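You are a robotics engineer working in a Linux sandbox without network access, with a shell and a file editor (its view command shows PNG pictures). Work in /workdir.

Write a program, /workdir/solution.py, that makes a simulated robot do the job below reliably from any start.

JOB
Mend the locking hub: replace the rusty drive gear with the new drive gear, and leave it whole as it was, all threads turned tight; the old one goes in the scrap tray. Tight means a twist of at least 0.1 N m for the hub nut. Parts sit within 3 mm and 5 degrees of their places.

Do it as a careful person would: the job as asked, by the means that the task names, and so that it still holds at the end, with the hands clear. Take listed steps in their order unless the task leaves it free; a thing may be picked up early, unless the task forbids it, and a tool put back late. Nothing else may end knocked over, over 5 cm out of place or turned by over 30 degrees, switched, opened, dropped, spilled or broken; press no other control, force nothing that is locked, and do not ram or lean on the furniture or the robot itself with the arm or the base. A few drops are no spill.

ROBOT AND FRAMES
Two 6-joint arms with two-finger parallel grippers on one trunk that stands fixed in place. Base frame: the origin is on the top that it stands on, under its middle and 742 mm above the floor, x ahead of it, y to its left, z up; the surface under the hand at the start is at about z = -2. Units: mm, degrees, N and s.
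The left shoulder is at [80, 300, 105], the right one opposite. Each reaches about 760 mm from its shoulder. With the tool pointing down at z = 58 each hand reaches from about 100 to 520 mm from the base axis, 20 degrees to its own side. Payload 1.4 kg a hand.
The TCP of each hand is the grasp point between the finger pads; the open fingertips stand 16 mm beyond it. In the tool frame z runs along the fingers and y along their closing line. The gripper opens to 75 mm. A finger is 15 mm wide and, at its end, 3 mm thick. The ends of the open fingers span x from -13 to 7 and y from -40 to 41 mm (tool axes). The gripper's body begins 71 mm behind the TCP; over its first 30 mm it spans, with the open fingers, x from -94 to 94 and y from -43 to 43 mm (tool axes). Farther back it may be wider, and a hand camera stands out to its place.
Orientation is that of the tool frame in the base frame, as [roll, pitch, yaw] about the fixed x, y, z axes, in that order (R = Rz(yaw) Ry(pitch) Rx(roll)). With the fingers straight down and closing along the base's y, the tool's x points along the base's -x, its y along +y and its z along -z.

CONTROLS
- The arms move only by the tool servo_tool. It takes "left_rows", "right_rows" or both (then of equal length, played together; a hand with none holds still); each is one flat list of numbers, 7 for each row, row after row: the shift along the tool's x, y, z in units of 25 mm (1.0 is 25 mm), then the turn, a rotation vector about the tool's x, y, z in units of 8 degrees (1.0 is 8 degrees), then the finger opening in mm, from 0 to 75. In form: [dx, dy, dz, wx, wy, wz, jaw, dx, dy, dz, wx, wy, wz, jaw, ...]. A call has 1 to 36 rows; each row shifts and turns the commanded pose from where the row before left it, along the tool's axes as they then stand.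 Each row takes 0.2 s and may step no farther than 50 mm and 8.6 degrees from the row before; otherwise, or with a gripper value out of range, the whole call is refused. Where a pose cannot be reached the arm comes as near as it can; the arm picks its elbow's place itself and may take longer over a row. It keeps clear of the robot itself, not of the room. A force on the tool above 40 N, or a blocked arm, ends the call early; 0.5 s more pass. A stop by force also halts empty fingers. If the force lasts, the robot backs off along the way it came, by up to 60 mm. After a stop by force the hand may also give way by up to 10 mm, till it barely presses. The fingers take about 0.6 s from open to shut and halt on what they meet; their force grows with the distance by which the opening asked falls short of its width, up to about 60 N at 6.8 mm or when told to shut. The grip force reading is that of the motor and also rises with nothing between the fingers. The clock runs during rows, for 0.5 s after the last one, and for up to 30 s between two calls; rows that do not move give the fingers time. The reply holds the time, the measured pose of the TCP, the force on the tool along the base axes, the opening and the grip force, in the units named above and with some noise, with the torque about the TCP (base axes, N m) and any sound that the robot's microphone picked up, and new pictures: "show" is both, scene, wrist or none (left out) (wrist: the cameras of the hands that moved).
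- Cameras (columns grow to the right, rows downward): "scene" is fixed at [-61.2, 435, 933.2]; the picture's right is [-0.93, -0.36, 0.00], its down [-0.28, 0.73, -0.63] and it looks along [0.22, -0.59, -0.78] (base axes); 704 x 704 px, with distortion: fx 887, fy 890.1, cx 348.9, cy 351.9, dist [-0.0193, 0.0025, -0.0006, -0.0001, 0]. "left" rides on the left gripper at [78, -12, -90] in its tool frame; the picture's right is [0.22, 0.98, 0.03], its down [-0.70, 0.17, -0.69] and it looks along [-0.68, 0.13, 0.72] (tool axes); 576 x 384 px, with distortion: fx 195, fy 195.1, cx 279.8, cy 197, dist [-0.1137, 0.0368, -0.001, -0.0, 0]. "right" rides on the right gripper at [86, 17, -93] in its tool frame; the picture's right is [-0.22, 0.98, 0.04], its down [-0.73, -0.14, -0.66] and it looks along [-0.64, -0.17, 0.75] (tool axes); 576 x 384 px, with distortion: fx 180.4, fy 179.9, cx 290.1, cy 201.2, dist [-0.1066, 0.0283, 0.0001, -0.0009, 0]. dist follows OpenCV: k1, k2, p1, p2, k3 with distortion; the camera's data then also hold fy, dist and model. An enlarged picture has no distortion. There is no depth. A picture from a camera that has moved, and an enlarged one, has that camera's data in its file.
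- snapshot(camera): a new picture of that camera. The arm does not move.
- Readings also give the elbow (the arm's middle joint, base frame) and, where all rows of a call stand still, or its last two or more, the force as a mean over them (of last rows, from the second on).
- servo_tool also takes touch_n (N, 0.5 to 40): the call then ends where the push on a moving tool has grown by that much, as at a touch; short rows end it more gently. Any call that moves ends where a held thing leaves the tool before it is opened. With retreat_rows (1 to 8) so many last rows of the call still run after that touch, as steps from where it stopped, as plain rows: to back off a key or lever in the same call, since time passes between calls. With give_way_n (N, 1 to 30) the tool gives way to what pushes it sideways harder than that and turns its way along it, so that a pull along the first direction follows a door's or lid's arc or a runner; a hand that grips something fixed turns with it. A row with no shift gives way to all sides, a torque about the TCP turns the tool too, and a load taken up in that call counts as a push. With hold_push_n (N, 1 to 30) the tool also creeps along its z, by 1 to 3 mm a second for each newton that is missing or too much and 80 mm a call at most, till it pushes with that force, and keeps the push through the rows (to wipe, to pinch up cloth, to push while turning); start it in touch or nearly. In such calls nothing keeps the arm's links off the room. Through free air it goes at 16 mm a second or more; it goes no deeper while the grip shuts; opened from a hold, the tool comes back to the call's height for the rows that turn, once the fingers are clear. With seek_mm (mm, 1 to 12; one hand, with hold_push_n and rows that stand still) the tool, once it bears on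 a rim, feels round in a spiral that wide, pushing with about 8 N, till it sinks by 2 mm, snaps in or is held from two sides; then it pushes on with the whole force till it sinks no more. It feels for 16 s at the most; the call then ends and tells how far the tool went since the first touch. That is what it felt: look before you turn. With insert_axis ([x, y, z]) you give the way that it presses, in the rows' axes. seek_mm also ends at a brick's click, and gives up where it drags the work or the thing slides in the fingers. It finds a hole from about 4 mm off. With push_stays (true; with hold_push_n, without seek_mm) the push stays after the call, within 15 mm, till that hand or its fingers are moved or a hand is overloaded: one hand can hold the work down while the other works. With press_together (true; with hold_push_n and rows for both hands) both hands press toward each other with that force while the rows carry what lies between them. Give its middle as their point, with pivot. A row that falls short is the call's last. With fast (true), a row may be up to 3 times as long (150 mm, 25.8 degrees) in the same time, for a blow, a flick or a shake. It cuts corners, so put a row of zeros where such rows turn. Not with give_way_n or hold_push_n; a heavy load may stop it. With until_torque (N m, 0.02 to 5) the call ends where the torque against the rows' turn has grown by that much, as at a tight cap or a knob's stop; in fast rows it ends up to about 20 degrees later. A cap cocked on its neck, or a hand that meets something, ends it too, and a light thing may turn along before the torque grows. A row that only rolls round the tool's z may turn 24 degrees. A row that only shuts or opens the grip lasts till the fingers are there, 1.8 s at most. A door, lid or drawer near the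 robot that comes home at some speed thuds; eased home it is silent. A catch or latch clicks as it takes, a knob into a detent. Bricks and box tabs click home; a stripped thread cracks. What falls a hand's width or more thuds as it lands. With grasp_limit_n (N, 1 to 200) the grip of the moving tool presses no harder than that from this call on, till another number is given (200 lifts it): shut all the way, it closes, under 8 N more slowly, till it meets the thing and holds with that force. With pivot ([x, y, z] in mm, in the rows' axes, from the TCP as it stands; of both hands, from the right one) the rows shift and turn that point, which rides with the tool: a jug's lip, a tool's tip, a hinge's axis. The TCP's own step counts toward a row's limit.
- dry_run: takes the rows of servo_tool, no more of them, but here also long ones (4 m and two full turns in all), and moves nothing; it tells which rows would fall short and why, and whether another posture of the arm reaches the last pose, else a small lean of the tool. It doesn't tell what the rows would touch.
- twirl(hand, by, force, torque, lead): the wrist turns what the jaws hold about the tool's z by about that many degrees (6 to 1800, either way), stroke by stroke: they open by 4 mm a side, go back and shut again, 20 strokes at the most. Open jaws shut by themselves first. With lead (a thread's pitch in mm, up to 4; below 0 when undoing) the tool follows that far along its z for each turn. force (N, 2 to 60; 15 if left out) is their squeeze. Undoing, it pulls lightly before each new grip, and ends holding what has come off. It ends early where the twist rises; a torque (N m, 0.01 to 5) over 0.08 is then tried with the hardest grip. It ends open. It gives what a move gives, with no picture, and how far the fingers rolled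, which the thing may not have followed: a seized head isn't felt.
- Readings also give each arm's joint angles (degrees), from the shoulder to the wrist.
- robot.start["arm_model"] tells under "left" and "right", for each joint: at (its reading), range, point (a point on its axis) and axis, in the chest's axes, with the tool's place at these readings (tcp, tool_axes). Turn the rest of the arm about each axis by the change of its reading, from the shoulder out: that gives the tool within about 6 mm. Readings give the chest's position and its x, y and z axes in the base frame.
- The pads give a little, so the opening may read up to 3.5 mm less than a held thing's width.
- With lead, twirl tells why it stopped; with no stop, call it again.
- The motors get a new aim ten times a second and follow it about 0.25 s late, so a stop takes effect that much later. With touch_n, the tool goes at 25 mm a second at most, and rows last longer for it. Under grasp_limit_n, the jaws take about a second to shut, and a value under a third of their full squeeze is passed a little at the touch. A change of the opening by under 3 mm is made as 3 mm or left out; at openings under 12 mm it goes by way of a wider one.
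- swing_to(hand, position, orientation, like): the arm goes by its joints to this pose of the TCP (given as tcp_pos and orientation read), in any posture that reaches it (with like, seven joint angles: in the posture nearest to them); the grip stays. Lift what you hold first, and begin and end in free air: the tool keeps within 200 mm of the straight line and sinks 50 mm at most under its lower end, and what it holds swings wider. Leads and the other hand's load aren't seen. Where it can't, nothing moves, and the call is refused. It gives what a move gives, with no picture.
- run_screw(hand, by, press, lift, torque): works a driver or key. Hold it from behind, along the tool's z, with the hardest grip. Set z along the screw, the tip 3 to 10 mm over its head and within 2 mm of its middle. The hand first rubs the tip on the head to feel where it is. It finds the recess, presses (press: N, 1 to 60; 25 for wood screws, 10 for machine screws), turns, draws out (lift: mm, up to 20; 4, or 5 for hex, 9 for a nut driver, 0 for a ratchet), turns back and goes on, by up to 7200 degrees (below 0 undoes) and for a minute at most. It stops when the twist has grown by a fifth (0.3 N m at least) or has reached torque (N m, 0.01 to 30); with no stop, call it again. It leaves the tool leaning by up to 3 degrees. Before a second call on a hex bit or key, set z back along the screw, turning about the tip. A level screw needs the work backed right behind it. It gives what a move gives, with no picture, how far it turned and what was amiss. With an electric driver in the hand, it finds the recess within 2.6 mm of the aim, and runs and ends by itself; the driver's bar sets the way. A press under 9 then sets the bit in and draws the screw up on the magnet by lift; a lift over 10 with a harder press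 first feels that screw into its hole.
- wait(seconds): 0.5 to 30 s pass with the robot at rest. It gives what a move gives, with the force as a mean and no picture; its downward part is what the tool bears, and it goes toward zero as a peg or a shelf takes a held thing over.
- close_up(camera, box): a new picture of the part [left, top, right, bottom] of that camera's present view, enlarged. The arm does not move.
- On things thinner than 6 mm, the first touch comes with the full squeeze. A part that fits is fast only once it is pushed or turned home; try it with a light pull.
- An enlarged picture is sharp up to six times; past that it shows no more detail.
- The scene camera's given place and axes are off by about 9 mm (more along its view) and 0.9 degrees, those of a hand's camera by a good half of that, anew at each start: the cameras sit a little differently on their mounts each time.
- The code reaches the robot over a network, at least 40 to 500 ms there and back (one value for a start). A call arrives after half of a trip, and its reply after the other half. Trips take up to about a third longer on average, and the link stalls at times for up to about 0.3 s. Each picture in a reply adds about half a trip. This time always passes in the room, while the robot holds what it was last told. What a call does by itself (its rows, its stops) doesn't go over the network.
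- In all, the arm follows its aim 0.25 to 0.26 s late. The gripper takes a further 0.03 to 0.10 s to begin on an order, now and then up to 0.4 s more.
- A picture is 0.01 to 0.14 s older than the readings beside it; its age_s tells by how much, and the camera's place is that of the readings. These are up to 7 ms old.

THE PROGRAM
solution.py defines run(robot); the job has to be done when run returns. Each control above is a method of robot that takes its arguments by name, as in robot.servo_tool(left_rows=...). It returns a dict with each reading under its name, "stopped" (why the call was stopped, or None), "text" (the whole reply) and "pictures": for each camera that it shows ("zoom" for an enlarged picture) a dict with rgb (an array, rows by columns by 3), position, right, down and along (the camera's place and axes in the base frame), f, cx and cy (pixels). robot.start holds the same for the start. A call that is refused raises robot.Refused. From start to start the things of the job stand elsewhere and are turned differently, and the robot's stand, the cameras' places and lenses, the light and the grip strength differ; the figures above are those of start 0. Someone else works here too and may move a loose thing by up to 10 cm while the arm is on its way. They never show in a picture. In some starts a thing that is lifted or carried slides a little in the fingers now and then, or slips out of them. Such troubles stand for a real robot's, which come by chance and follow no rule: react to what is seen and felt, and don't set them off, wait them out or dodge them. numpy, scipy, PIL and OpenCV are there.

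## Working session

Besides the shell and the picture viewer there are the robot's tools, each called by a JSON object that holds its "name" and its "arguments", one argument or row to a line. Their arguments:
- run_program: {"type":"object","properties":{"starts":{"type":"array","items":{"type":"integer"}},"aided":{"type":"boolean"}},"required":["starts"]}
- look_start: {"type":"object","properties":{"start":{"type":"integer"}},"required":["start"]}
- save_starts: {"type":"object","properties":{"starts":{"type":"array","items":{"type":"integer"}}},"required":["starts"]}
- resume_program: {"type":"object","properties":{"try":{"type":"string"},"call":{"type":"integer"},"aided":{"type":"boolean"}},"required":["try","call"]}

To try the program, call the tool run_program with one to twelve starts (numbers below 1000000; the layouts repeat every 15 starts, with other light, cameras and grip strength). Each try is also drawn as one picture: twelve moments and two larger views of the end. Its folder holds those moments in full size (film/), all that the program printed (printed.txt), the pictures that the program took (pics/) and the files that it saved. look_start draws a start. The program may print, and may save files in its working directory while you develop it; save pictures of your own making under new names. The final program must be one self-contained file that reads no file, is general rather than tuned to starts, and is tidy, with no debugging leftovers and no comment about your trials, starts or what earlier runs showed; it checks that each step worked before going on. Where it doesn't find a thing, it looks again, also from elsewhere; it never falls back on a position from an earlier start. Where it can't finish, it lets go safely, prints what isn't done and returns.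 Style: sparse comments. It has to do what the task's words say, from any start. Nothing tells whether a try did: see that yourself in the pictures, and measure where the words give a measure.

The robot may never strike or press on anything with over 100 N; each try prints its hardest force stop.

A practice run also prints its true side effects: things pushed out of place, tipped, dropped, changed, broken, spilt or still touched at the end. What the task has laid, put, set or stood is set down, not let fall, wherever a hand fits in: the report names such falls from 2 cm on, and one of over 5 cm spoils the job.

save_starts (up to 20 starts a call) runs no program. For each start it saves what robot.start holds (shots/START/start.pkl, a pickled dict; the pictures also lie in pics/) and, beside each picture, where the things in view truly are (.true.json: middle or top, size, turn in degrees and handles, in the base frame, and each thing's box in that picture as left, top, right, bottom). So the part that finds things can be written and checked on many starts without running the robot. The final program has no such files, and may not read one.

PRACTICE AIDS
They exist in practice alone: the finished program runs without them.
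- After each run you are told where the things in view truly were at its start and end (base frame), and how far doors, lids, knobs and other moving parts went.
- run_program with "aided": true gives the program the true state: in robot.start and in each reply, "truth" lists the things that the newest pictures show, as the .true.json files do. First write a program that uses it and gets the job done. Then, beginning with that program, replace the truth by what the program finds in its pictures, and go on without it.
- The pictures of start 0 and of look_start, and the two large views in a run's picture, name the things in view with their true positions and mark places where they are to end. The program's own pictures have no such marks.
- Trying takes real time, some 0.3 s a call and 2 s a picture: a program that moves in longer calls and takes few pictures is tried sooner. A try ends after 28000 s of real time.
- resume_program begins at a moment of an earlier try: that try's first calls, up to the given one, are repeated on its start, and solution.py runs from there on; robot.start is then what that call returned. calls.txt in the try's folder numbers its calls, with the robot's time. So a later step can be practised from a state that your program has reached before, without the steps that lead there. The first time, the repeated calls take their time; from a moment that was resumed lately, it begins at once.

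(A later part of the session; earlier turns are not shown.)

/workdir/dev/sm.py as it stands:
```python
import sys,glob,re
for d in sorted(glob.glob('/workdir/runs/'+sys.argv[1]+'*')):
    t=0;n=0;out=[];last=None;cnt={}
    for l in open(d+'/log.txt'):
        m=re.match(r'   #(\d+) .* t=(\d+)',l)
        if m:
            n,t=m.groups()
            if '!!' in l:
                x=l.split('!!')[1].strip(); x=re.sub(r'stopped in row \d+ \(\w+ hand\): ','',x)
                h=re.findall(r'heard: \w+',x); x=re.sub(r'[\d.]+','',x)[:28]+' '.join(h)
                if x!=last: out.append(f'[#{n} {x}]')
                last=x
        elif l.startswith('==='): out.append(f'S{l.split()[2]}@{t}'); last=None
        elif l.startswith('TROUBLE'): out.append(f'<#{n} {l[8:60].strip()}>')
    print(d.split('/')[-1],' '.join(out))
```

```bash
cd /workdir/dev; sed -n 261,500p src/f_job.py; cat devlog.py devrun.py; ./mk None 3
```

```text
            view.cover(apply(inv(arm.mount) @ arm.hold, gear.hull(3)))
            keep("tray", arm, view)
            self.find_tray([view])
            if norm(self.tray.at - before) < 12:
                break
        pose = self.tray_spot(arm)
        self.bench.travel(arm, raised(pose @ inv(arm.hold), 42))
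        self.set_down(arm, pose)
        if beside(gear.middle, self.tray.solids()[:1])[0] > -gear.height / 2:
            raise Stuck("the rusty gear isn't in the scrap tray")

    # ---- putting it together

    def seat_for(self, arm, seen=True):
        """Of the held thing's equal ways to sit, the one that suits the hand best."""
        thing = arm.load
        worth = self.bench.ease(arm, thing.seats() @ inv(arm.hold), arm.opening + 10, self.rise(thing.seat))
        if worth.max() == -np.inf or not seen:
            self.back_off()
            self.park(arm)
            raise Stuck(f"the {thing.name} sat askew in the fingers")
        return thing.seats()[np.argmax(worth)]

    def install(self, thing):
        arm = self.arm
        self.fetch(thing, arm)
        rise = self.rise(thing.seat)
        self.bench.travel(arm, raised(self.seat_for(arm) @ inv(arm.hold), rise))
        entry = self.hub.spot(thing.kind.entry)[2, 3] - thing.seat[2, 3]
        for above in (5, 2.5, 1.5):
            self.sight(arm)
            seat = self.seat_for(arm, self.check_hold(arm))
            log("over seat", gap(seat, thing.pose), truth_of(thing.name, self.hub))
            arm.settle(raised(seat @ inv(arm.hold), entry + above), .5)
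        if not self.sink(arm, seat):
            raise Stuck(f"the {thing.name} doesn't go home")
        arm.let_go(10)
        arm.move(raised(arm.pose, min(rise, 25)), pace=8)
        self.sight(arm)
        self.inspect(arm, thing, seat, 2, 5)
        log("seated", gap(seat, thing.pose), truth_of(thing.name, self.hub))
        arm.move(raised(seat @ inv(arm.hold), rise), pace=12)

    def sink(self, arm, seat):
        """Lowers the held thing onto its seat, wriggling it wherever it sticks."""
        for force, width in ((4, 2), (5, 3.5), (10, 2), (20, 2), (0, 0)):
            height = self.lower(arm, seat @ inv(arm.hold), 4)
            if height < 1.5 or not force:
                break
            self.wriggle(arm, raised(seat, height - force), width)
        arm.relax()
        return -4 < height < 2.5

    # ---- nuts

    def on_nut(self, nut, yaw, high):
        return hand(nut.at + (0, 0, TIP + high), yaw)

    def plan_stroke(self, nut, way):
        """How high to take a nut, at which heading, and to which heading it can be turned."""
        arm, strokes = self.arm, []
        out = bearing(nut.at[:2] - arm.base)
        turns = way * np.arange(-180, 181, 4)
        yaws = out + wrap(nut.yaw - out, 60) + turns
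        for high in (4, 5, 6, 7):
            q, fine = arm.joints_for([self.on_nut(nut, yaw, high) for yaw in yaws], spare=4)
            shut, wide = (self.bench.clearance(arm, q, jaw, [nut, self.hub]) for jaw in (15 * nut.size, self.NUT_JAW))
            for margin, cost in ((2, 0), (.7, 32)):
                for i in np.flatnonzero(fine & (wide > margin) & (turns % 60 == 0)):
                    run = np.cumprod((fine & (shut > margin + .6))[i:]) * (wide[i:] > margin)
                    if run[3:].any():
                        count = np.flatnonzero(run)[-1]
                        strokes.append((min(count, 50) - 3 * high - cost, high, yaws[i], yaws[i + count]))
        if not strokes:
            raise Stuck("there is no room to turn a nut")
        return max(strokes)[1:]

    def swivel(self, nut, yaw, high, turn, first=(), **options):
        """Turns the hand about a nut to this heading and height, after the first poses."""
        arm = self.arm
        out, pose = bearing(nut.at[:2] - arm.base), [arm.pose, *first][-1]
        start, low = out + wrap(heading(pose) - out), pose[2, 3] - nut.at[2] - TIP
        shares = np.linspace(0, 1, int(abs(yaw - start) / turn) + 2)[1:]
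        poses = [self.on_nut(nut, start + t * (yaw - start), low + t * (high - low)) for t in shares]
        return arm.follow(arm.joints_for([*first, *poses])[0], fast=turn > 8.4, **options)

    def gauge(self, nut, doubt=.7):
        """Notes the height and turn of a nut on its stud and returns that height in the hub's measure."""
        if not self.inspect(self.arm, nut, nut.pose, 1, 30, (.4, .4, doubt, .3, .3, 4)):
            nut.lost = True
            raise Stuck("a nut isn't on its stud")
        nut.pose = frame([*nut.seat[:2, 3], nut.at[2]], (0, 0, nut.yaw))
        return (nut.at[2] - self.hub.at[2]) / nut.size

    def reach_nut(self, nut, way):
        arm = self.arm
        arm.jaw = self.NUT_JAW
        self.bench.travel(arm, self.on_nut(nut, self.plan_stroke(nut, way)[1], self.rise(nut.pose) + 4))
        self.sight(arm)
        return self.gauge(nut, 1.5)

    def take_nut(self, nut, way, force):
        """Grips a nut by its flats at the start of a stroke; returns its height, the fingers' and the stroke's ends."""
        arm, clear = self.arm, self.rise(nut.pose) + 4
        for _ in range(3):
            high, start, end = self.plan_stroke(nut, way)
            self.swivel(nut, start, clear, 16, between(arm.pose, self.on_nut(nut, heading(arm.pose), clear), 6))
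            height = self.gauge(nut)
            start += wrap(nut.yaw - start, 60)
            if not arm.joints_for(self.on_nut(nut, start, high), spare=.5)[1] or way * (end - start) < 10:
                high, start, end = self.plan_stroke(nut, way)
                self.swivel(nut, start, clear, 16)
            arm.settle(self.on_nut(nut, start, clear - 4), 1.5, 1)
            arm.settle(self.on_nut(nut, start, high), 1.3)
            arm.grip(0, force)
            log("stroke", height, high, start, end, arm.opening, gap(self.on_nut(nut, start, high), arm.pose), truth_of("nut", self.hub, nut.at))
            if 10 < arm.opening / nut.size < 16:
                return height, high, start, end
            arm.grip(self.NUT_JAW)
            self.back_off()
            self.sight(arm)
        raise Stuck("the fingers miss a nut")

    def unscrew(self, nut):
        arm = self.arm
        self.reach_nut(nut, 1)
        for _ in range(90):
            height, high, start, end = self.take_nut(nut, 1, NUT.force)
            climb = PITCH * (end - start) / 360
            nut.pose = frame(nut.at + (0, 0, nut.size * climb), (0, 0, end))
            if not self.swivel(nut, end, high, 10) and height + climb > THREAD_TOP - 3.5:
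                before = arm.pose
                arm.move(raised(before, 8), pace=2.5)
                log("pulled", arm.pose[2, 3] - before[2, 3])
                if arm.pose[2, 3] > before[2, 3] + 4.5 and arm.opening > 9:
                    nut.seat = raised(nut.pose, -.3)
                    return self.lift(arm, nut, self.on_nut(nut, end, high))
                arm.press(before if arm.opening > 9 else arm.pose, pace=4)
            arm.grip(self.NUT_JAW)
        raise Stuck("a nut doesn't come off")

    def fasten(self, nut):
        arm = self.arm
        if not self.on_hub(nut):
            self.install(nut)
        self.reach_nut(nut, -1)
        for _ in range(90):
            height, high, start, end = self.take_nut(nut, -1, 28)
            climb = PITCH * (end - start) / 360
            push = 3 if height > THREAD_TOP - 1 else 0
            near = height + climb < CAP_TOP + 2
            stopped = self.swivel(nut, end, high + climb * nut.size - push, 4 if near else 10, until_torque=.12)
            turned = (heading(arm.pose) - start - 30) % -360 + 30
            nut.pose = frame(nut.at + (0, 0, nut.size * PITCH * turned / 360), (0, 0, start + turned))
            arm.grip(self.NUT_JAW)
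            if (stopped or height < CAP_TOP + .6) and self.cinch(nut):
                return arm.move(raised(arm.pose, self.rise(nut.pose)), pace=8)
        raise Stuck("a nut doesn't run down")

    def cinch(self, nut):
        """Turns a nut on in small steps; tells whether it bore the full twist down on the cap."""
        arm = self.arm
        height, high, start, end = self.take_nut(nut, -1, 200)
        arm.relax()
        aim, twists = start + wrap(heading(arm.pose) - start), [0.]
        while np.mean(twists[-2:]) < self.TIGHT and aim > max(end - 2, start - 80):
            aim -= np.clip((self.TIGHT + .17 - twists[-1]) / .19, .3, 2)
            arm.press(self.on_nut(nut, aim, high))
            twists.append(arm.torque[2])
        log("cinched", np.array(twists[-3:]), len(twists), height, wrap(heading(arm.pose) - start), truth_of("nut", self.hub, nut.at))
        nut.pose = frame(nut.at, (0, 0, heading(arm.pose)))
        arm.relax()
        arm.grip(self.NUT_JAW)
        return np.mean(twists[-2:]) >= self.TIGHT and height < CAP_TOP + 2.5

    # ---- the whole

    def back_off(self):
        """Lifts each hand straight up and out of whatever it was doing."""
        top = self.hub.spot(STUD_TOP + 10)[2, 3] if self.hub else 130
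        for arm in self.arms:
            foot = arm.load.at[2] if arm.load else arm.pose[2, 3] - TIP
            if foot < top:
                if not arm.load:
                    arm.grip(max(arm.jaw, arm.opening + 8))
                poses = [raised(arm.pose, dz) for dz in np.arange(0, top - foot, 4)]
                arm.move(poses[max(0, np.cumprod(arm.joints_for(poses)[1]).sum() - 1)], pace=8)

    def recover(self, thing):
        """Finds a thing that got away; it may well have fallen onto its seat."""
        if norm(self.arm.pose[:2, 3] - thing.seat[:2, 3]) < 20:
            self.sight(self.arm)
            guesses = [thing.pose] + [raised(thing.seat, dz) for dz in (0, -6, 10, 20)]
            thing.lost = not any(self.inspect(self.arm, thing, guess, 3, sure=.42) for guess in guesses)
        if thing.lost:
            self.search(thing)

    def attempt(self, action, tries=7):
        """Repeats an action until it works; returns the last trouble if it never does."""
        for count in range(tries):
            try:
                if count:
                    self.back_off()
                for thing in self.bench.things:
                    if thing.lost:
                        self.recover(thing)
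                action()
                return None
            except (Stuck, self.scene.robot.Refused, ValueError, IndexError) as trouble:
                log("TROUBLE", repr(trouble), [(f.name, f.lineno) for f in traceback.extract_tb(trouble.__traceback__)][2:])
                last = trouble
        return last

    def unload(self, arm):
        """Puts down whatever a hand holds: on a free spot, or else right under it."""
        if arm.load and self.attempt(lambda: arm.load and self.park(arm), 2) and arm.load:
            self.lower(arm, raised(arm.pose, self.bench.level - arm.load.at[2]), 10)
            arm.relax()
            arm.let_go()

    def give_up(self):
        for thing in self.bench.things:
            thing.lost = False
        for action in (self.back_off, *(lambda arm=arm: self.unload(arm) for arm in self.arms), self.back_off, self.bench.stand_clear):
            self.attempt(action, 1)


def run(robot):
    job = Job(robot)
    steps = job.steps()
    for i, (_, action) in enumerate(steps):
        trouble = job.attempt(action)
        if trouble:
            print(f"Stopped: {trouble}. Not done:", "; ".join(name for name, _ in steps[i:]))
            return job.give_up()
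    print("The hub is mended and the rusty gear is in the scrap tray.")
import os, pickle, sys, time, traceback
np.set_printoptions(precision=2, suppress=True, linewidth=200, legacy='1.25')
_LOG = open('log.txt', 'w', buffering=1)
def log(*a): print(*[round(float(x),2) if isinstance(x,(float,np.floating)) else x for x in a], file=_LOG)
class Spy:
    def __init__(s, robot):
        s.r = robot; s.start = robot.start; s.Refused = robot.Refused; s.n = 0; s.last = robot.start; s.truth = robot.start.get('truth')
    def __getattr__(s, name):
        def call(**k):
            o = getattr(s.r, name)(**k); s.n += 1
            s.truth = o.get('truth', s.truth)
            if 'time_s' in o and 'left_tcp_pos' in o:
                s.last = o
                h = k.get('hand') or ('left' if 'left_rows' in k else 'right')
                extra = [l for l in o['text'].split('\n') if not l.startswith(('time_s', 'left_', 'right_', 'chest')) and 'joints allow' not in l and 'stops so far' not in l]
                opts = ' '.join(f'{a[:6]}={b}' for a, b in k.items() if not a.endswith('rows'))
                f = lambda v: ','.join(str(x) for x in v)
                log(f"   #{s.n} {name[:2]} {h[0]} {len(k.get(h+'_rows',[]))//7} {opts} t={o['time_s']:.0f} p={f(o[h+'_tcp_pos'])} o={f(o[h+'_orientation'])} F={f(o[h+'_contact_force'])} T={f(o[h+'_torque'])} j={o[h+'_opening']} g={o[h+'_grasp_force']}", *(['!!', o['stopped'] or '', *extra] if extra or o['stopped'] else []))
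            return o
        return call
def truth_of(name, hub, near=None):
    name = {'new gear': 'new drive', 'rusty gear': 'rusty', 'cap': 'hub cap'}.get(name, name)
    T = [t for t in SPY.truth or [] if name in t['name'] and 'centre' in t]
    if not T: return ''
    t = min(T, key=lambda t: norm(np.array(t['centre']) - (near if near is not None else hub.at + (0, 0, 200))))
    return 'T', t['centre'], t['yaw'], t['tilt']
_K = [0]
os.makedirs('keep', exist_ok=True)
def keep(tag, arm, v, skip=False, **k):
    if skip: return
    d = dict(tag=tag, call=SPY.n, jpg=cv2.imencode('.jpg', v.rgb, [1, 96, cv2.IMWRITE_JPEG_SAMPLING_FACTOR, cv2.IMWRITE_JPEG_SAMPLING_FACTOR_444])[1], f=v.f, c=v.c, dist=v.dist, open=cv2.imencode('.png', v.open)[1], camera=v.pose, pose=arm.pose if arm else None, jaw=arm.opening if arm else 0, truth=SPY.truth, **k)
    pickle.dump(d, open(f'keep/{_K[0]:03d}.pkl', 'wb')); _K[0] += 1
class _P(pickle.Pickler):
    def persistent_id(s, o):
        if isinstance(o, Spy): return 'SPY'
        if isinstance(o, (Kind, type)) or callable(o):
            for n, g in globals().items():
                if g is o and (isinstance(o, Kind) or n in ('Kind','Fit') or getattr(o, '__module__', '') == __name__): return n
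class _U(pickle.Unpickler):
    def persistent_load(s, n): return globals()[n]
def checkpoint(job, i):
    _P(open(f'state{i}.pkl', 'wb')).dump((SPY.n, job)); log('=== step', i, 'begins after call', SPY.n, 'cpu', round(time.process_time()), 'rss', __import__('resource').getrusage(0).ru_maxrss//1024)
def restore(path):
    SPY.n, job = _U(open('/workdir/runs/' + path, 'rb')).load()
    for a in job.arms: a.__dict__.setdefault('barred', [])
    return job
def must(job,f,n=7):
    t=job.attempt(f,n)
    if t: raise t
def run(robot):
    global SPY
    SPY=Spy(robot); first=0
    if FROM: job=restore(f'{FROM[0]}/state{FROM[1]}.pkl'); first=FROM[1]
    else: job=Job(SPY)
    try:
        for i,(what,f) in enumerate(job.steps()):
            if i<first: continue
            checkpoint(job,i)
            if i>=UPTO: break
            must(job,f)
        else: checkpoint(job,i+1)
        if 'extra' in globals(): extra(job)
    except Exception:
        log(traceback.format_exc()); print(what,traceback.format_exc()[-200:]); log('=== step GIVEUP'); job.give_up()
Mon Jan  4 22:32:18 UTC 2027
```

{"name": "run_program", "arguments": {
  "starts": [113],
  "aided": true
}}

```text
start 113: the program ran to its end; ended at 404 s after 222 calls; force stops 0; side effects: none; picture: runs/042_start113/film.png
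truly, at the start (base frame, mm): new drive gear middle [-17.0, 118.0, 1.0], turned -81.0 degrees; hub cap middle [192.0, -42.0, 74.0], turned -78.0 degrees; hub nut middle [218.0, -36.0, 96.0], turned -144.0 degrees; hub nut middle [161.0, -18.0, 96.0], turned -6.0 degrees; hub nut middle [173.0, -76.0, 97.0], turned -97.0 degrees; washer rest middle [275.0, 204.0, 3.0], turned 148.0 degrees; brake cleaner can middle [476.0, 548.0, 93.0], turned -84.0 degrees; scrap tray middle [194.0, -428.0, 5.0], turned -91.0 degrees; brake cleaner can cap middle [476.0, 548.0, 189.0], turned -84.0 degrees; leaflet middle [490.0, 26.0, 124.0], turned -92.0 degrees; wheel studs box middle [676.0, -455.0, 18.0], turned -55.0 degrees; oxygen sensor box middle [678.0, 566.0, 19.0], turned 87.0 degrees
truly, at the end (base frame, mm): new drive gear middle [328.0, 24.0, 1.0], turned -68.0 degrees; hub cap middle [192.0, -42.0, 74.0], turned -78.0 degrees; hub nut middle [279.0, -180.0, -4.0], turned 119.0 degrees; hub nut middle [161.0, -18.0, 96.0], turned -6.0 degrees; hub nut middle [173.0, -76.0, 97.0], turned -97.0 degrees; washer rest middle [275.0, 204.0, 3.0], turned 148.0 degrees; scrap tray middle [194.0, -428.0, 5.0], turned -91.0 degrees; leaflet middle [490.0, 26.0, 124.0], turned -92.0 degrees; brake cleaner can middle [476.0, 548.0, 93.0], turned -84.0 degrees
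```

```bash
cd /workdir/dev; cp -r src src_042; python3 sm.py 042 | sed -E 's/ \[#[0-9]+ the torque grew by the amoun\]//g; s/ S[0-9]+@[0-9]+//g' | cut -c1-420; ./mk None 99; df -h /workdir | tail -1
```

```text
042_start113
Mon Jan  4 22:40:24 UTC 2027
/dev/vda        252G   21G   61G  26% /
```

{"name": "run_program", "arguments": {
  "starts": [113,121,124,125,126,127,129,131,132,133],
  "aided": true
}}

```text
start 113: the program ran to its end; ended at 801 s after 425 calls; force stops 0; side effects: none; picture: runs/043_start113/film.png
truly, at the start (base frame, mm): new drive gear middle [-17.0, 118.0, 1.0], turned -81.0 degrees; hub cap middle [192.0, -42.0, 74.0], turned -78.0 degrees; hub nut middle [218.0, -36.0, 96.0], turned -144.0 degrees; hub nut middle [161.0, -18.0, 96.0], turned -6.0 degrees; hub nut middle [173.0, -76.0, 97.0], turned -97.0 degrees; washer rest middle [275.0, 204.0, 3.0], turned 148.0 degrees; brake cleaner can middle [476.0, 548.0, 93.0], turned -84.0 degrees; scrap tray middle [194.0, -428.0, 5.0], turned -91.0 degrees; brake cleaner can cap middle [476.0, 548.0, 189.0], turned -84.0 degrees; leaflet middle [490.0, 26.0, 124.0], turned -92.0 degrees; wheel studs box middle [676.0, -455.0, 18.0], turned -55.0 degrees; oxygen sensor box middle [678.0, 566.0, 19.0], turned 87.0 degrees
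truly, at the end (base frame, mm): bronze washer middle [184.0, -44.0, 45.0], turned -78.0 degrees; new drive gear middle [127.0, 101.0, 1.0], turned 105.0 degrees; return spring middle [184.0, -43.0, 74.0], turned -78.0 degrees; hub cap middle [256.0, -276.0, 27.0], turned 142.0 degrees; hub nut middle [255.0, -195.0, -2.0], turned 140.0 degrees; hub nut middle [307.0, -229.0, -4.0], turned 123.0 degrees; hub nut middle [314.0, -312.0, -4.0], turned 146.0 degrees; rusty drive gear middle [184.0, -44.0, 56.0], turned -50.0 degrees; scrap top [194.0, -428.0, -5.0], turned -91.0 degrees; scrap tray middle [194.0, -428.0, 5.0], turned -91.0 degrees; washer rest middle [275.0, 204.0, 3.0], turned 148.0 degrees; brake cleaner can middle [476.0, 548.0, 93.0], turned -84.0 degrees; leaflet middle [490.0, 26.0, 124.0], turned -92.0 degrees
taking the cap off ^^^^^^^^^^^^^^^^^^^^^^^^^^^^^^^^^^^^^^^^^^^^^^^^^^
  File "solution.py", line 1035, in route
    raise Stuck("there is no clear way for the hand")
<run_path>.Stuck: there is no clear way for the hand

start 121: the program ran to its end; ended at 1815 s after 1131 calls; force stops 0; side effects: none; picture: runs/043_start121/film.png
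truly, at the start (base frame, mm): new drive gear middle [203.0, -135.0, 6.0], turned 111.0 degrees; hub cap middle [134.0, 50.0, 86.0], turned 82.0 degrees; hub nut middle [105.0, 54.0, 109.0], turned 142.0 degrees; hub nut middle [156.0, 14.0, 107.0], turned 82.0 degrees; hub nut middle [165.0, 78.0, 108.0], turned -47.0 degrees; scrap top [250.0, 434.0, -1.0], turned 105.0 degrees; scrap tray middle [250.0, 434.0, 9.0], turned 105.0 degrees
truly, at the end (base frame, mm): hub cap middle [134.0, 49.0, 86.0], turned 82.0 degrees; hub nut middle [105.0, 54.0, 107.0], turned 22.0 degrees; hub nut middle [156.0, 14.0, 107.0], turned -120.0 degrees; hub nut middle [165.0, 78.0, 107.0], turned 72.0 degrees; rusty drive gear middle [273.0, 430.0, 10.0], turned -150.0 degrees; scrap top [250.0, 434.0, -1.0], turned 105.0 degrees; scrap tray middle [250.0, 434.0, 9.0], turned 105.0 degrees

start 124: the program ran to its end; ended at 1984 s after 1012 calls; force stops 0; side effects: none; picture: runs/043_start124/film.png
truly, at the start (base frame, mm): new drive gear middle [145.0, 40.0, 7.0], turned -103.0 degrees; hub cap middle [153.0, -127.0, 92.0], turned -95.0 degrees; hub nut middle [184.0, -130.0, 118.0], turned -153.0 degrees; hub nut middle [128.0, -90.0, 116.0], turned 78.0 degrees; hub nut middle [121.0, -159.0, 115.0], turned -95.0 degrees; scrap top [117.0, -516.0, 0.0], turned -86.0 degrees; leaflet middle [435.0, -210.0, 136.0], turned -93.0 degrees; brake cleaner can middle [557.0, 425.0, 96.0], turned -106.0 degrees; brake cleaner can cap middle [557.0, 425.0, 189.0], turned -106.0 degrees; scrap tray middle [117.0, -516.0, 10.0], turned -86.0 degrees; washer rest middle [273.0, 19.0, 10.0], turned -118.0 degrees; wheel studs box middle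 [429.0, -666.0, 21.0], turned -86.0 degrees; oxygen sensor box middle [791.0, 308.0, 25.0], turned 13.0 degrees
truly, at the end (base frame, mm): new drive gear middle [144.0, -126.0, 71.0], turned -66.0 degrees; hub cap middle [153.0, -127.0, 92.0], turned -96.0 degrees; hub nut middle [184.0, -130.0, 115.0], turned 128.0 degrees; hub nut middle [128.0, -90.0, 115.0], turned -28.0 degrees; hub nut middle [121.0, -159.0, 115.0], turned -58.0 degrees; rusty drive gear middle [135.0, -512.0, 11.0], turned 108.0 degrees; scrap top [117.0, -516.0, 0.0], turned -86.0 degrees; scrap tray middle [117.0, -516.0, 10.0], turned -86.0 degrees; leaflet middle [435.0, -210.0, 136.0], turned -93.0 degrees; brake cleaner can cap middle [557.0, 425.0, 189.0], turned -106.0 degrees; brake cleaner can middle [557.0, 425.0, 96.0], turned -106.0 degrees; wheel studs box middle [429.0, -666.0, 21.0], turned -86.0 degrees; washer rest middle [273.0, 19.0, 10.0], turned -118.0 degrees

start 125: the program ran to its end; ended at 764 s after 382 calls; force stops 0; side effects: none; picture: runs/043_start125/film.png
truly, at the start (base frame, mm): new drive gear middle [146.0, 47.0, 0.0], turned -63.0 degrees; hub cap middle [183.0, -156.0, 76.0], turned -88.0 degrees; hub nut middle [211.0, -155.0, 98.0], turned -167.0 degrees; hub nut middle [156.0, -126.0, 99.0], turned 77.0 degrees; hub nut middle [158.0, -188.0, 97.0], turned -88.0 degrees; scrap top [288.0, -534.0, -6.0], turned -51.0 degrees; brake cleaner can middle [563.0, 375.0, 96.0], turned -51.0 degrees; brake cleaner can cap middle [563.0, 375.0, 195.0], turned -51.0 degrees; leaflet middle [478.0, -140.0, 130.0], turned -91.0 degrees; scrap tray middle [288.0, -534.0, 5.0], turned -51.0 degrees; washer rest middle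 [280.0, 38.0, 2.0], turned -117.0 degrees; oxygen sensor box middle [742.0, 426.0, 19.0], turned 100.0 degrees
truly, at the end (base frame, mm): bronze washer middle [175.0, -157.0, 45.0], turned -88.0 degrees; new drive gear middle [146.0, 47.0, 0.0], turned -63.0 degrees; return spring middle [175.0, -157.0, 75.0], turned -88.0 degrees; hub cap middle [98.0, -568.0, 15.0], turned 31.0 degrees; hub nut middle [268.0, -356.0, -4.0], turned 134.0 degrees; hub nut middle [256.0, -296.0, -4.0], turned -28.0 degrees; hub nut middle [106.0, -516.0, -4.0], turned 42.0 degrees; rusty drive gear middle [175.0, -157.0, 57.0], turned -58.0 degrees; scrap top [288.0, -534.0, -6.0], turned -51.0 degrees; scrap tray middle [288.0, -534.0, 5.0], turned -51.0 degrees; brake cleaner can middle [563.0, 375.0, 96.0], turned -51.0 degrees; leaflet middle [478.0, -140.0, 130.0], turned -91.0 degrees; washer rest middle [280.0, 38.0, 2.0], turned -117.0 degrees
taking the cap off ^^^^^^^^^^^^^^^^^^^^^^^^^^^^^^^^^^^^^^^^^^^^^^^^^^
  File "solution.py", line 1035, in route
    raise Stuck("there is no clear way for the hand")
<run_path>.Stuck: there is no clear way for the hand

start 126: the program ran to its end; ended at 2061 s after 1342 calls; force stops 0; side effects: none; picture: runs/043_start126/film.png
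truly, at the start (base frame, mm): new drive gear middle [263.0, -11.0, 9.0], turned 129.0 degrees; hub cap middle [96.0, 95.0, 87.0], turned 82.0 degrees; hub nut middle [68.0, 100.0, 110.0], turned -45.0 degrees; hub nut middle [118.0, 60.0, 108.0], turned 82.0 degrees; hub nut middle [127.0, 123.0, 108.0], turned 82.0 degrees; scrap top [227.0, 474.0, 3.0], turned 138.0 degrees; scrap tray middle [227.0, 474.0, 13.0], turned 138.0 degrees
truly, at the end (base frame, mm): hub cap middle [96.0, 95.0, 87.0], turned 81.0 degrees; hub nut middle [68.0, 100.0, 108.0], turned 33.0 degrees; hub nut middle [118.0, 60.0, 108.0], turned 76.0 degrees; hub nut middle [127.0, 123.0, 108.0], turned -40.0 degrees; rusty drive gear middle [221.0, 476.0, 13.0], turned -131.0 degrees; scrap top [227.0, 474.0, 3.0], turned 138.0 degrees; scrap tray middle [227.0, 474.0, 13.0], turned 138.0 degrees; washer rest middle [-55.0, -113.0, 11.0], turned 67.0 degrees

start 127: the program ran to its end; ended at 1875 s after 1118 calls; force stops 0; side effects: none; picture: runs/043_start127/film.png
truly, at the start (base frame, mm): new drive gear middle [52.0, 112.0, 6.0], turned -116.0 degrees; hub cap middle [191.0, -65.0, 87.0], turned -90.0 degrees; hub nut middle [220.0, -65.0, 110.0], turned 106.0 degrees; hub nut middle [163.0, -32.0, 111.0], turned 30.0 degrees; hub nut middle [163.0, -98.0, 112.0], turned -115.0 degrees; scrap top [167.0, -488.0, -1.0], turned -96.0 degrees; leaflet middle [445.0, -171.0, 136.0], turned -102.0 degrees; brake cleaner can middle [554.0, 438.0, 92.0], turned -104.0 degrees; brake cleaner can cap middle [554.0, 438.0, 183.0], turned -104.0 degrees; washer rest middle [283.0, 98.0, 8.0], turned -116.0 degrees; scrap tray middle [167.0, -488.0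, 8.0], turned -96.0 degrees; wheel studs box middle [536.0, -609.0, 21.0], turned -126.0 degrees; oxygen sensor box middle [797.0, 466.0, 26.0], turned 84.0 degrees
truly, at the end (base frame, mm): new drive gear middle [182.0, -65.0, 67.0], turned 0.0 degrees; hub cap middle [190.0, -65.0, 87.0], turned -90.0 degrees; hub nut middle [163.0, -32.0, 110.0], turned -176.0 degrees; hub nut middle [163.0, -98.0, 110.0], turned -156.0 degrees; rusty drive gear middle [145.0, -493.0, 10.0], turned 111.0 degrees; scrap top [167.0, -488.0, -1.0], turned -96.0 degrees; scrap tray middle [167.0, -488.0, 8.0], turned -96.0 degrees; leaflet middle [445.0, -171.0, 136.0], turned -102.0 degrees; brake cleaner can cap middle [554.0, 438.0, 183.0], turned -104.0 degrees; brake cleaner can middle [554.0, 438.0, 92.0], turned -104.0 degrees; washer rest middle [283.0, 98.0, 8.0], turned -116.0 degrees; wheel studs box middle [536.0, -609.0, 21.0], turned -126.0 degrees

start 129: the program ran to its end; ended at 2026 s after 1230 calls; force stops 0; side effects: none; picture: runs/043_start129/film.png
truly, at the start (base frame, mm): new drive gear middle [133.0, -9.0, 2.0], turned -100.0 degrees; hub cap middle [190.0, -121.0, 76.0], turned -87.0 degrees; hub nut middle [216.0, -120.0, 98.0], turned -147.0 degrees; hub nut middle [163.0, -93.0, 96.0], turned -87.0 degrees; hub nut middle [166.0, -153.0, 97.0], turned -124.0 degrees; scrap top [274.0, -542.0, -3.0], turned -124.0 degrees; leaflet middle [480.0, -166.0, 123.0], turned -78.0 degrees; brake cleaner can middle [564.0, 396.0, 98.0], turned -29.0 degrees; brake cleaner can cap middle [564.0, 396.0, 198.0], turned -29.0 degrees; washer rest middle [279.0, 115.0, 4.0], turned -109.0 degrees; scrap tray middle [274.0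, -542.0, 7.0], turned -124.0 degrees; wheel studs box middle [613.0, -656.0, 16.0], turned -100.0 degrees
truly, at the end (base frame, mm): new drive gear middle [182.0, -122.0, 58.0], turned -177.0 degrees; hub cap middle [189.0, -121.0, 76.0], turned -87.0 degrees; hub nut middle [216.0, -120.0, 96.0], turned 7.0 degrees; hub nut middle [163.0, -93.0, 96.0], turned 89.0 degrees; hub nut middle [166.0, -153.0, 96.0], turned -163.0 degrees; rusty drive gear middle [256.0, -527.0, 7.0], turned -112.0 degrees; scrap top [274.0, -542.0, -3.0], turned -124.0 degrees; scrap tray middle [274.0, -542.0, 7.0], turned -124.0 degrees; brake cleaner can middle [564.0, 396.0, 98.0], turned -29.0 degrees; washer rest middle [279.0, 115.0, 4.0], turned -109.0 degrees; leaflet middle [480.0, -166.0, 123.0], turned -78.0 degrees

start 131: the program ran to its end; ended at 1815 s after 935 calls; force stops 0; side effects: none; picture: runs/043_start131/film.png
truly, at the start (base frame, mm): new drive gear middle [234.0, 269.0, 4.0], turned -85.0 degrees; hub cap middle [199.0, 136.0, 77.0], turned -99.0 degrees; hub nut middle [226.0, 132.0, 98.0], turned -142.0 degrees; hub nut middle [179.0, 170.0, 97.0], turned -99.0 degrees; hub nut middle [170.0, 111.0, 99.0], turned 58.0 degrees; scrap top [135.0, -133.0, -2.0], turned -110.0 degrees; washer rest middle [322.0, 268.0, 6.0], turned -73.0 degrees; wheel studs box middle [484.0, -395.0, 18.0], turned -66.0 degrees; leaflet middle [469.0, 136.0, 128.0], turned -101.0 degrees; headlamp bulb box middle [667.0, -396.0, 51.0], turned 118.0 degrees; scrap tray middle [135.0, -133.0, 9.0], turned -110.0 degrees; brake cleaner can middle [692.0, 583.0, 100.0], turned -131.0 degrees; brake cleaner can cap middle [692.0, 583.0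, 200.0], turned -131.0 degrees
truly, at the end (base frame, mm): hub cap middle [199.0, 137.0, 77.0], turned -99.0 degrees; hub nut middle [226.0, 132.0, 97.0], turned -86.0 degrees; hub nut middle [179.0, 170.0, 97.0], turned 156.0 degrees; hub nut middle [170.0, 111.0, 97.0], turned -159.0 degrees; rusty drive gear middle [116.0, -116.0, 8.0], turned 177.0 degrees; scrap top [135.0, -133.0, -2.0], turned -110.0 degrees; washer rest middle [322.0, 268.0, 6.0], turned -73.0 degrees; wheel studs box middle [484.0, -395.0, 18.0], turned -66.0 degrees; scrap tray middle [135.0, -133.0, 9.0], turned -110.0 degrees; leaflet middle [469.0, 136.0, 128.0], turned -101.0 degrees

start 132: the program ran to its end; ended at 2312 s after 1345 calls; force stops 0; side effects: none; picture: runs/043_start132/film.png
truly, at the start (base frame, mm): new drive gear middle [144.0, -31.0, 7.0], turned -80.0 degrees; hub cap middle [176.0, -166.0, 81.0], turned -92.0 degrees; hub nut middle [204.0, -166.0, 103.0], turned 63.0 degrees; hub nut middle [152.0, -134.0, 103.0], turned 150.0 degrees; hub nut middle [150.0, -195.0, 102.0], turned -92.0 degrees; scrap top [82.0, -515.0, 1.0], turned -102.0 degrees; brake cleaner can middle [533.0, 327.0, 102.0], turned -132.0 degrees; leaflet middle [457.0, -288.0, 135.0], turned -83.0 degrees; brake cleaner can cap middle [533.0, 327.0, 202.0], turned -132.0 degrees; washer rest middle [295.0, 60.0, 9.0], turned 99.0 degrees; scrap tray middle [82.0, -515.0, 11.0], turned -102.0 degrees; oxygen sensor box middle [774.0, 320.0, 29.0], turned 84.0 degrees
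truly, at the end (base frame, mm): bronze washer middle [169.0, -165.0, 51.0], turned -92.0 degrees; new drive gear middle [168.0, -165.0, 63.0], turned -62.0 degrees; return spring middle [169.0, -164.0, 80.0], turned -90.0 degrees; hub cap middle [176.0, -165.0, 81.0], turned -91.0 degrees; hub nut middle [204.0, -166.0, 102.0], turned -146.0 degrees; hub nut middle [152.0, -134.0, 102.0], turned -68.0 degrees; hub nut middle [150.0, -195.0, 102.0], turned -155.0 degrees; rusty drive gear middle [104.0, -528.0, 11.0], turned -138.0 degrees; scrap top [82.0, -515.0, 1.0], turned -102.0 degrees; leaflet middle [457.0, -288.0, 135.0], turned -83.0 degrees; scrap tray middle [82.0, -515.0, 11.0], turned -102.0 degrees; washer rest middle [294.0, 60.0, 9.0], turned 103.0 degrees

start 133: the program ran to its end; ended at 1667 s after 955 calls; force stops 0; side effects: none; picture: runs/043_start133/film.png
truly, at the start (base frame, mm): new drive gear middle [137.0, 112.0, 10.0], turned -106.0 degrees; hub cap middle [191.0, -122.0, 84.0], turned -86.0 degrees; hub nut middle [218.0, -120.0, 106.0], turned -108.0 degrees; hub nut middle [164.0, -93.0, 106.0], turned -47.0 degrees; hub nut middle [168.0, -154.0, 104.0], turned -86.0 degrees; scrap top [239.0, -365.0, 4.0], turned -73.0 degrees; leaflet middle [491.0, -197.0, 125.0], turned -77.0 degrees; scrap tray middle [239.0, -365.0, 14.0], turned -73.0 degrees; brake cleaner can middle [495.0, 495.0, 104.0], turned -132.0 degrees; brake cleaner can cap middle [495.0, 495.0, 203.0], turned -132.0 degrees; washer rest middle [290.0, 43.0, 12.0], turned 90.0 degrees; wheel studs box middle [585.0, -587.0, 25.0], turned -53.0 degrees; oxygen sensor box middle [739.0, 476.0, 30.0], turned 32.0 degrees
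truly, at the end (base frame, mm): new drive gear middle [183.0, -122.0, 66.0], turned -116.0 degrees; hub cap middle [191.0, -121.0, 84.0], turned -86.0 degrees; hub nut middle [218.0, -120.0, 104.0], turned -82.0 degrees; hub nut middle [164.0, -93.0, 104.0], turned 62.0 degrees; hub nut middle [168.0, -154.0, 104.0], turned -127.0 degrees; rusty drive gear middle [263.0, -361.0, 14.0], turned -77.0 degrees; scrap top [239.0, -365.0, 4.0], turned -73.0 degrees; scrap tray middle [239.0, -365.0, 14.0], turned -73.0 degrees; leaflet middle [491.0, -197.0, 125.0], turned -77.0 degrees; washer rest middle [290.0, 43.0, 12.0], turned 90.0 degrees; wheel studs box middle [585.0, -587.0, 25.0], turned -53.0 degrees
```

```bash
cd /workdir/dev; python3 sm.py 043 | sed -E 's/ \[#[0-9]+ the torque grew by the amoun\]//g; s/ S[0-9]+@[0-9]+//g' | cut -c1-420 | head -60; for r in 113 125; do echo; grep -n -B22 -m1 TROUBLE ../runs/043_start$r/log.txt | grep -v '#miss' | cut -c1-250; done
```

```text
043_start113 [#413 the held thing left the tool] <#413 Stuck('the cap slipped out of the fingers') [('remov> <#424 Stuck('there is no clear way for the hand') [('remov> <#424 Stuck('there is no clear way for the hand') [('remov> <#424 Stuck('there is no clear way for the hand') [('remov> <#424 Stuck('there is no clear way for the hand') [('remov> <#424 Stuck('there is no clear way for the hand') [('remov> <#424 Stuck
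043_start121 <#524 Stuck("a place is out of the arm's reach") [('instal>
043_start124
043_start125 [#359 the held thing left the tool] <#359 Stuck('the cap slipped out of the fingers') [('remov> <#361 Stuck('there is no clear way for the hand') [('remov> <#365 Stuck('there is no clear way for the hand') [('remov> <#368 Stuck('there is no clear way for the hand') [('remov> <#371 Stuck('there is no clear way for the hand') [('remov> <#374 Stuck('there is no clear way for the hand') [('remov> <#377 Stuck
043_start126
043_start127
043_start129 [#169 the held thing left the tool] <#169 Stuck('the nut slipped out of the fingers') [('remov> [#309 the held thing left the tool] <#309 Stuck('the nut slipped out of the fingers') [('remov> [#652 the held thing left the tool] <#652 Stuck('the cap slipped out of the fingers') [('insta> [#719 the held thing left the toolheard: thud] <#719 Stuck('the nut slipped out of the fingers') [('faste>
043_start131
043_start132 <#256 Stuck("a nut isn't on its stud") [('remove', 1564),> [#453 the held thing left the tool] <#453 Stuck('the new gear slipped out of the fingers') [('>
043_start133

646-inspect nut right 0.7 [-0.74 -0.76  0.9  -0.84  0.15  0.14]
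647-=== step 5 begins after call 399 cpu 42 rss 271
648-   #400 se r 15  t=726 p=182.9,-41.9,177.7 o=-179.4,21.9,-78.0 F=0.4,0.8,-0.2 T=0.0,0.0,0.0 j=26.2 g=0.1
650-behold right 0.81 0.79 [-2.27  2.33  1.74  0.13  0.12 -0.15]
651-inspect cap right 0.55 [-0.    0.32 -0.39  0.08  0.13  0.09]
652-   #404 se r 6  t=729 p=180.9,-42.7,130.7 o=-179.6,22.3,-78.1 F=-0.1,0.5,-0.1 T=-0.02,-0.04,0.02 j=26.2 g=0.0
654-inspect cap right 0.54 [ 0.3  -0.09  0.05 -0.05 -0.01 -0.12]
655-   #406 se r 3  t=730 p=180.7,-42.1,116.0 o=-179.6,22.4,-78.3 F=0.0,-0.3,1.1 T=0.0,0.0,-0.02 j=26.2 g=0.0
657-   #407 se r 2  t=731 p=181.4,-43.6,114.5 o=-179.6,21.8,-78.6 F=-0.9,-0.9,-0.2 T=-0.03,0.08,0.01 j=26.2 g=0.1
659-   #408 se r 2  t=732 p=182.0,-42.0,116.0 o=-179.6,21.9,-78.5 F=-1.3,-0.4,0.0 T=0.01,0.01,-0.03 j=26.2 g=0.1
661-   #409 se r 1 grasp_=200 t=733 p=181.9,-42.1,116.0 o=-179.6,21.9,-78.5 F=0.8,-1.2,0.5 T=-0.01,0.02,0.01 j=10.9 g=53.8
662-picked cap 10.9 11.16
663-   #410 se r 12  t=736 p=181.6,-45.8,177.3 o=179.7,21.1,-78.7 F=0.1,-2.1,-3.6 T=0.04,0.03,-0.04 j=10.9 g=53.8
664-   #411 se r 2  t=737 p=181.8,-44.0,180.9 o=-179.9,21.6,-78.5 F=-0.2,-0.6,-3.1 T=0.02,-0.03,-0.01 j=10.9 g=54.3
666-inspect cap right 0.59 [ 0.15  0.58 -0.19  0.79 -0.36 -0.23]
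667-   #413 se r 18  t=739 p=259.1,-89.4,201.0 o=-180.0,20.9,-104.6 F=1.3,1.0,1.4 T=-0.02,0.03,0.05 j=0.0 g=38.9 !! stopped in row 4 (right hand): the held thing left the tool; the commanded pose is now the measured one stopped in row 4 (right hand):
668:TROUBLE Stuck('the cap slipped out of the fingers') [('remove', 1569), ('park', 1530), ('travel', 1051), ('go', 1045), ('lead', 1041), ('follow', 761), ('play', 782)]

553-inspect nut right 0.78 [-0.88 -0.1   0.59 -0.43 -0.53 -0.22]
554-=== step 5 begins after call 345 cpu 31 rss 266
555-   #346 se r 25  t=678 p=182.3,-171.6,178.4 o=177.7,17.5,-89.5 F=1.2,0.5,1.1 T=-0.06,0.02,-0.02 j=26.6 g=0.0
557-behold right 0.84 0.84 [-3.32  0.33  0.46 -0.2   0.29  0.1 ]
558-inspect cap right 0.59 [-0.06  0.23 -0.18  0.04  0.11  0.13]
559-   #350 se r 7  t=682 p=177.7,-170.9,125.3 o=177.2,17.5,-89.3 F=1.5,-0.9,0.7 T=0.0,-0.01,-0.02 j=26.6 g=0.1
561-inspect cap right 0.58 [ 0.42  0.27  0.29  0.02 -0.02 -0.26]
562-   #352 se r 3  t=684 p=178.4,-170.6,110.2 o=177.1,17.4,-89.7 F=-0.4,0.2,0.7 T=-0.03,0.03,0.0 j=26.6 g=0.1
564-   #353 se r 1 grasp_=200 t=685 p=179.1,-170.4,110.2 o=177.2,17.5,-89.7 F=0.7,0.5,-0.2 T=-0.01,-0.03,-0.02 j=11.3 g=53.0
565-picked cap 11.3 11.55
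566-   #354 se r 13  t=688 p=177.2,-171.9,174.8 o=176.1,16.5,-90.1 F=-0.9,-1.8,-4.0 T=-0.01,-0.04,0.0 j=11.3 g=52.6
567-   #355 se r 2  t=689 p=178.9,-170.2,177.7 o=176.7,17.1,-90.0 F=0.3,-0.8,-2.9 T=-0.02,0.06,0.0 j=11.3 g=53.2
569-inspect cap right 0.64 [ 0.14 -0.42  0.5   0.29 -0.3  -0.14]
570-   #357 se r 31  t=697 p=67.5,-603.2,94.1 o=-179.6,14.8,90.2 F=0.2,0.2,-1.6 T=0.03,0.03,0.03 j=11.3 g=52.8
572-park cap [  80. -624.] 34
573-   #359 se r 5  t=700 p=149.3,-622.9,99.5 o=179.8,16.4,103.6 F=-1.0,1.3,0.2 T=0.03,-0.01,0.0 j=0.0 g=41.3 !! stopped in row 5 (right hand): the held thing left the tool; the commanded pose is now the measured one stopped in row 5 (right hand): th
574:TROUBLE Stuck('the cap slipped out of the fingers') [('remove', 1569), ('park', 1530), ('travel', 1051), ('go', 1045), ('lead', 1041), ('follow', 761), ('play', 782)]
```

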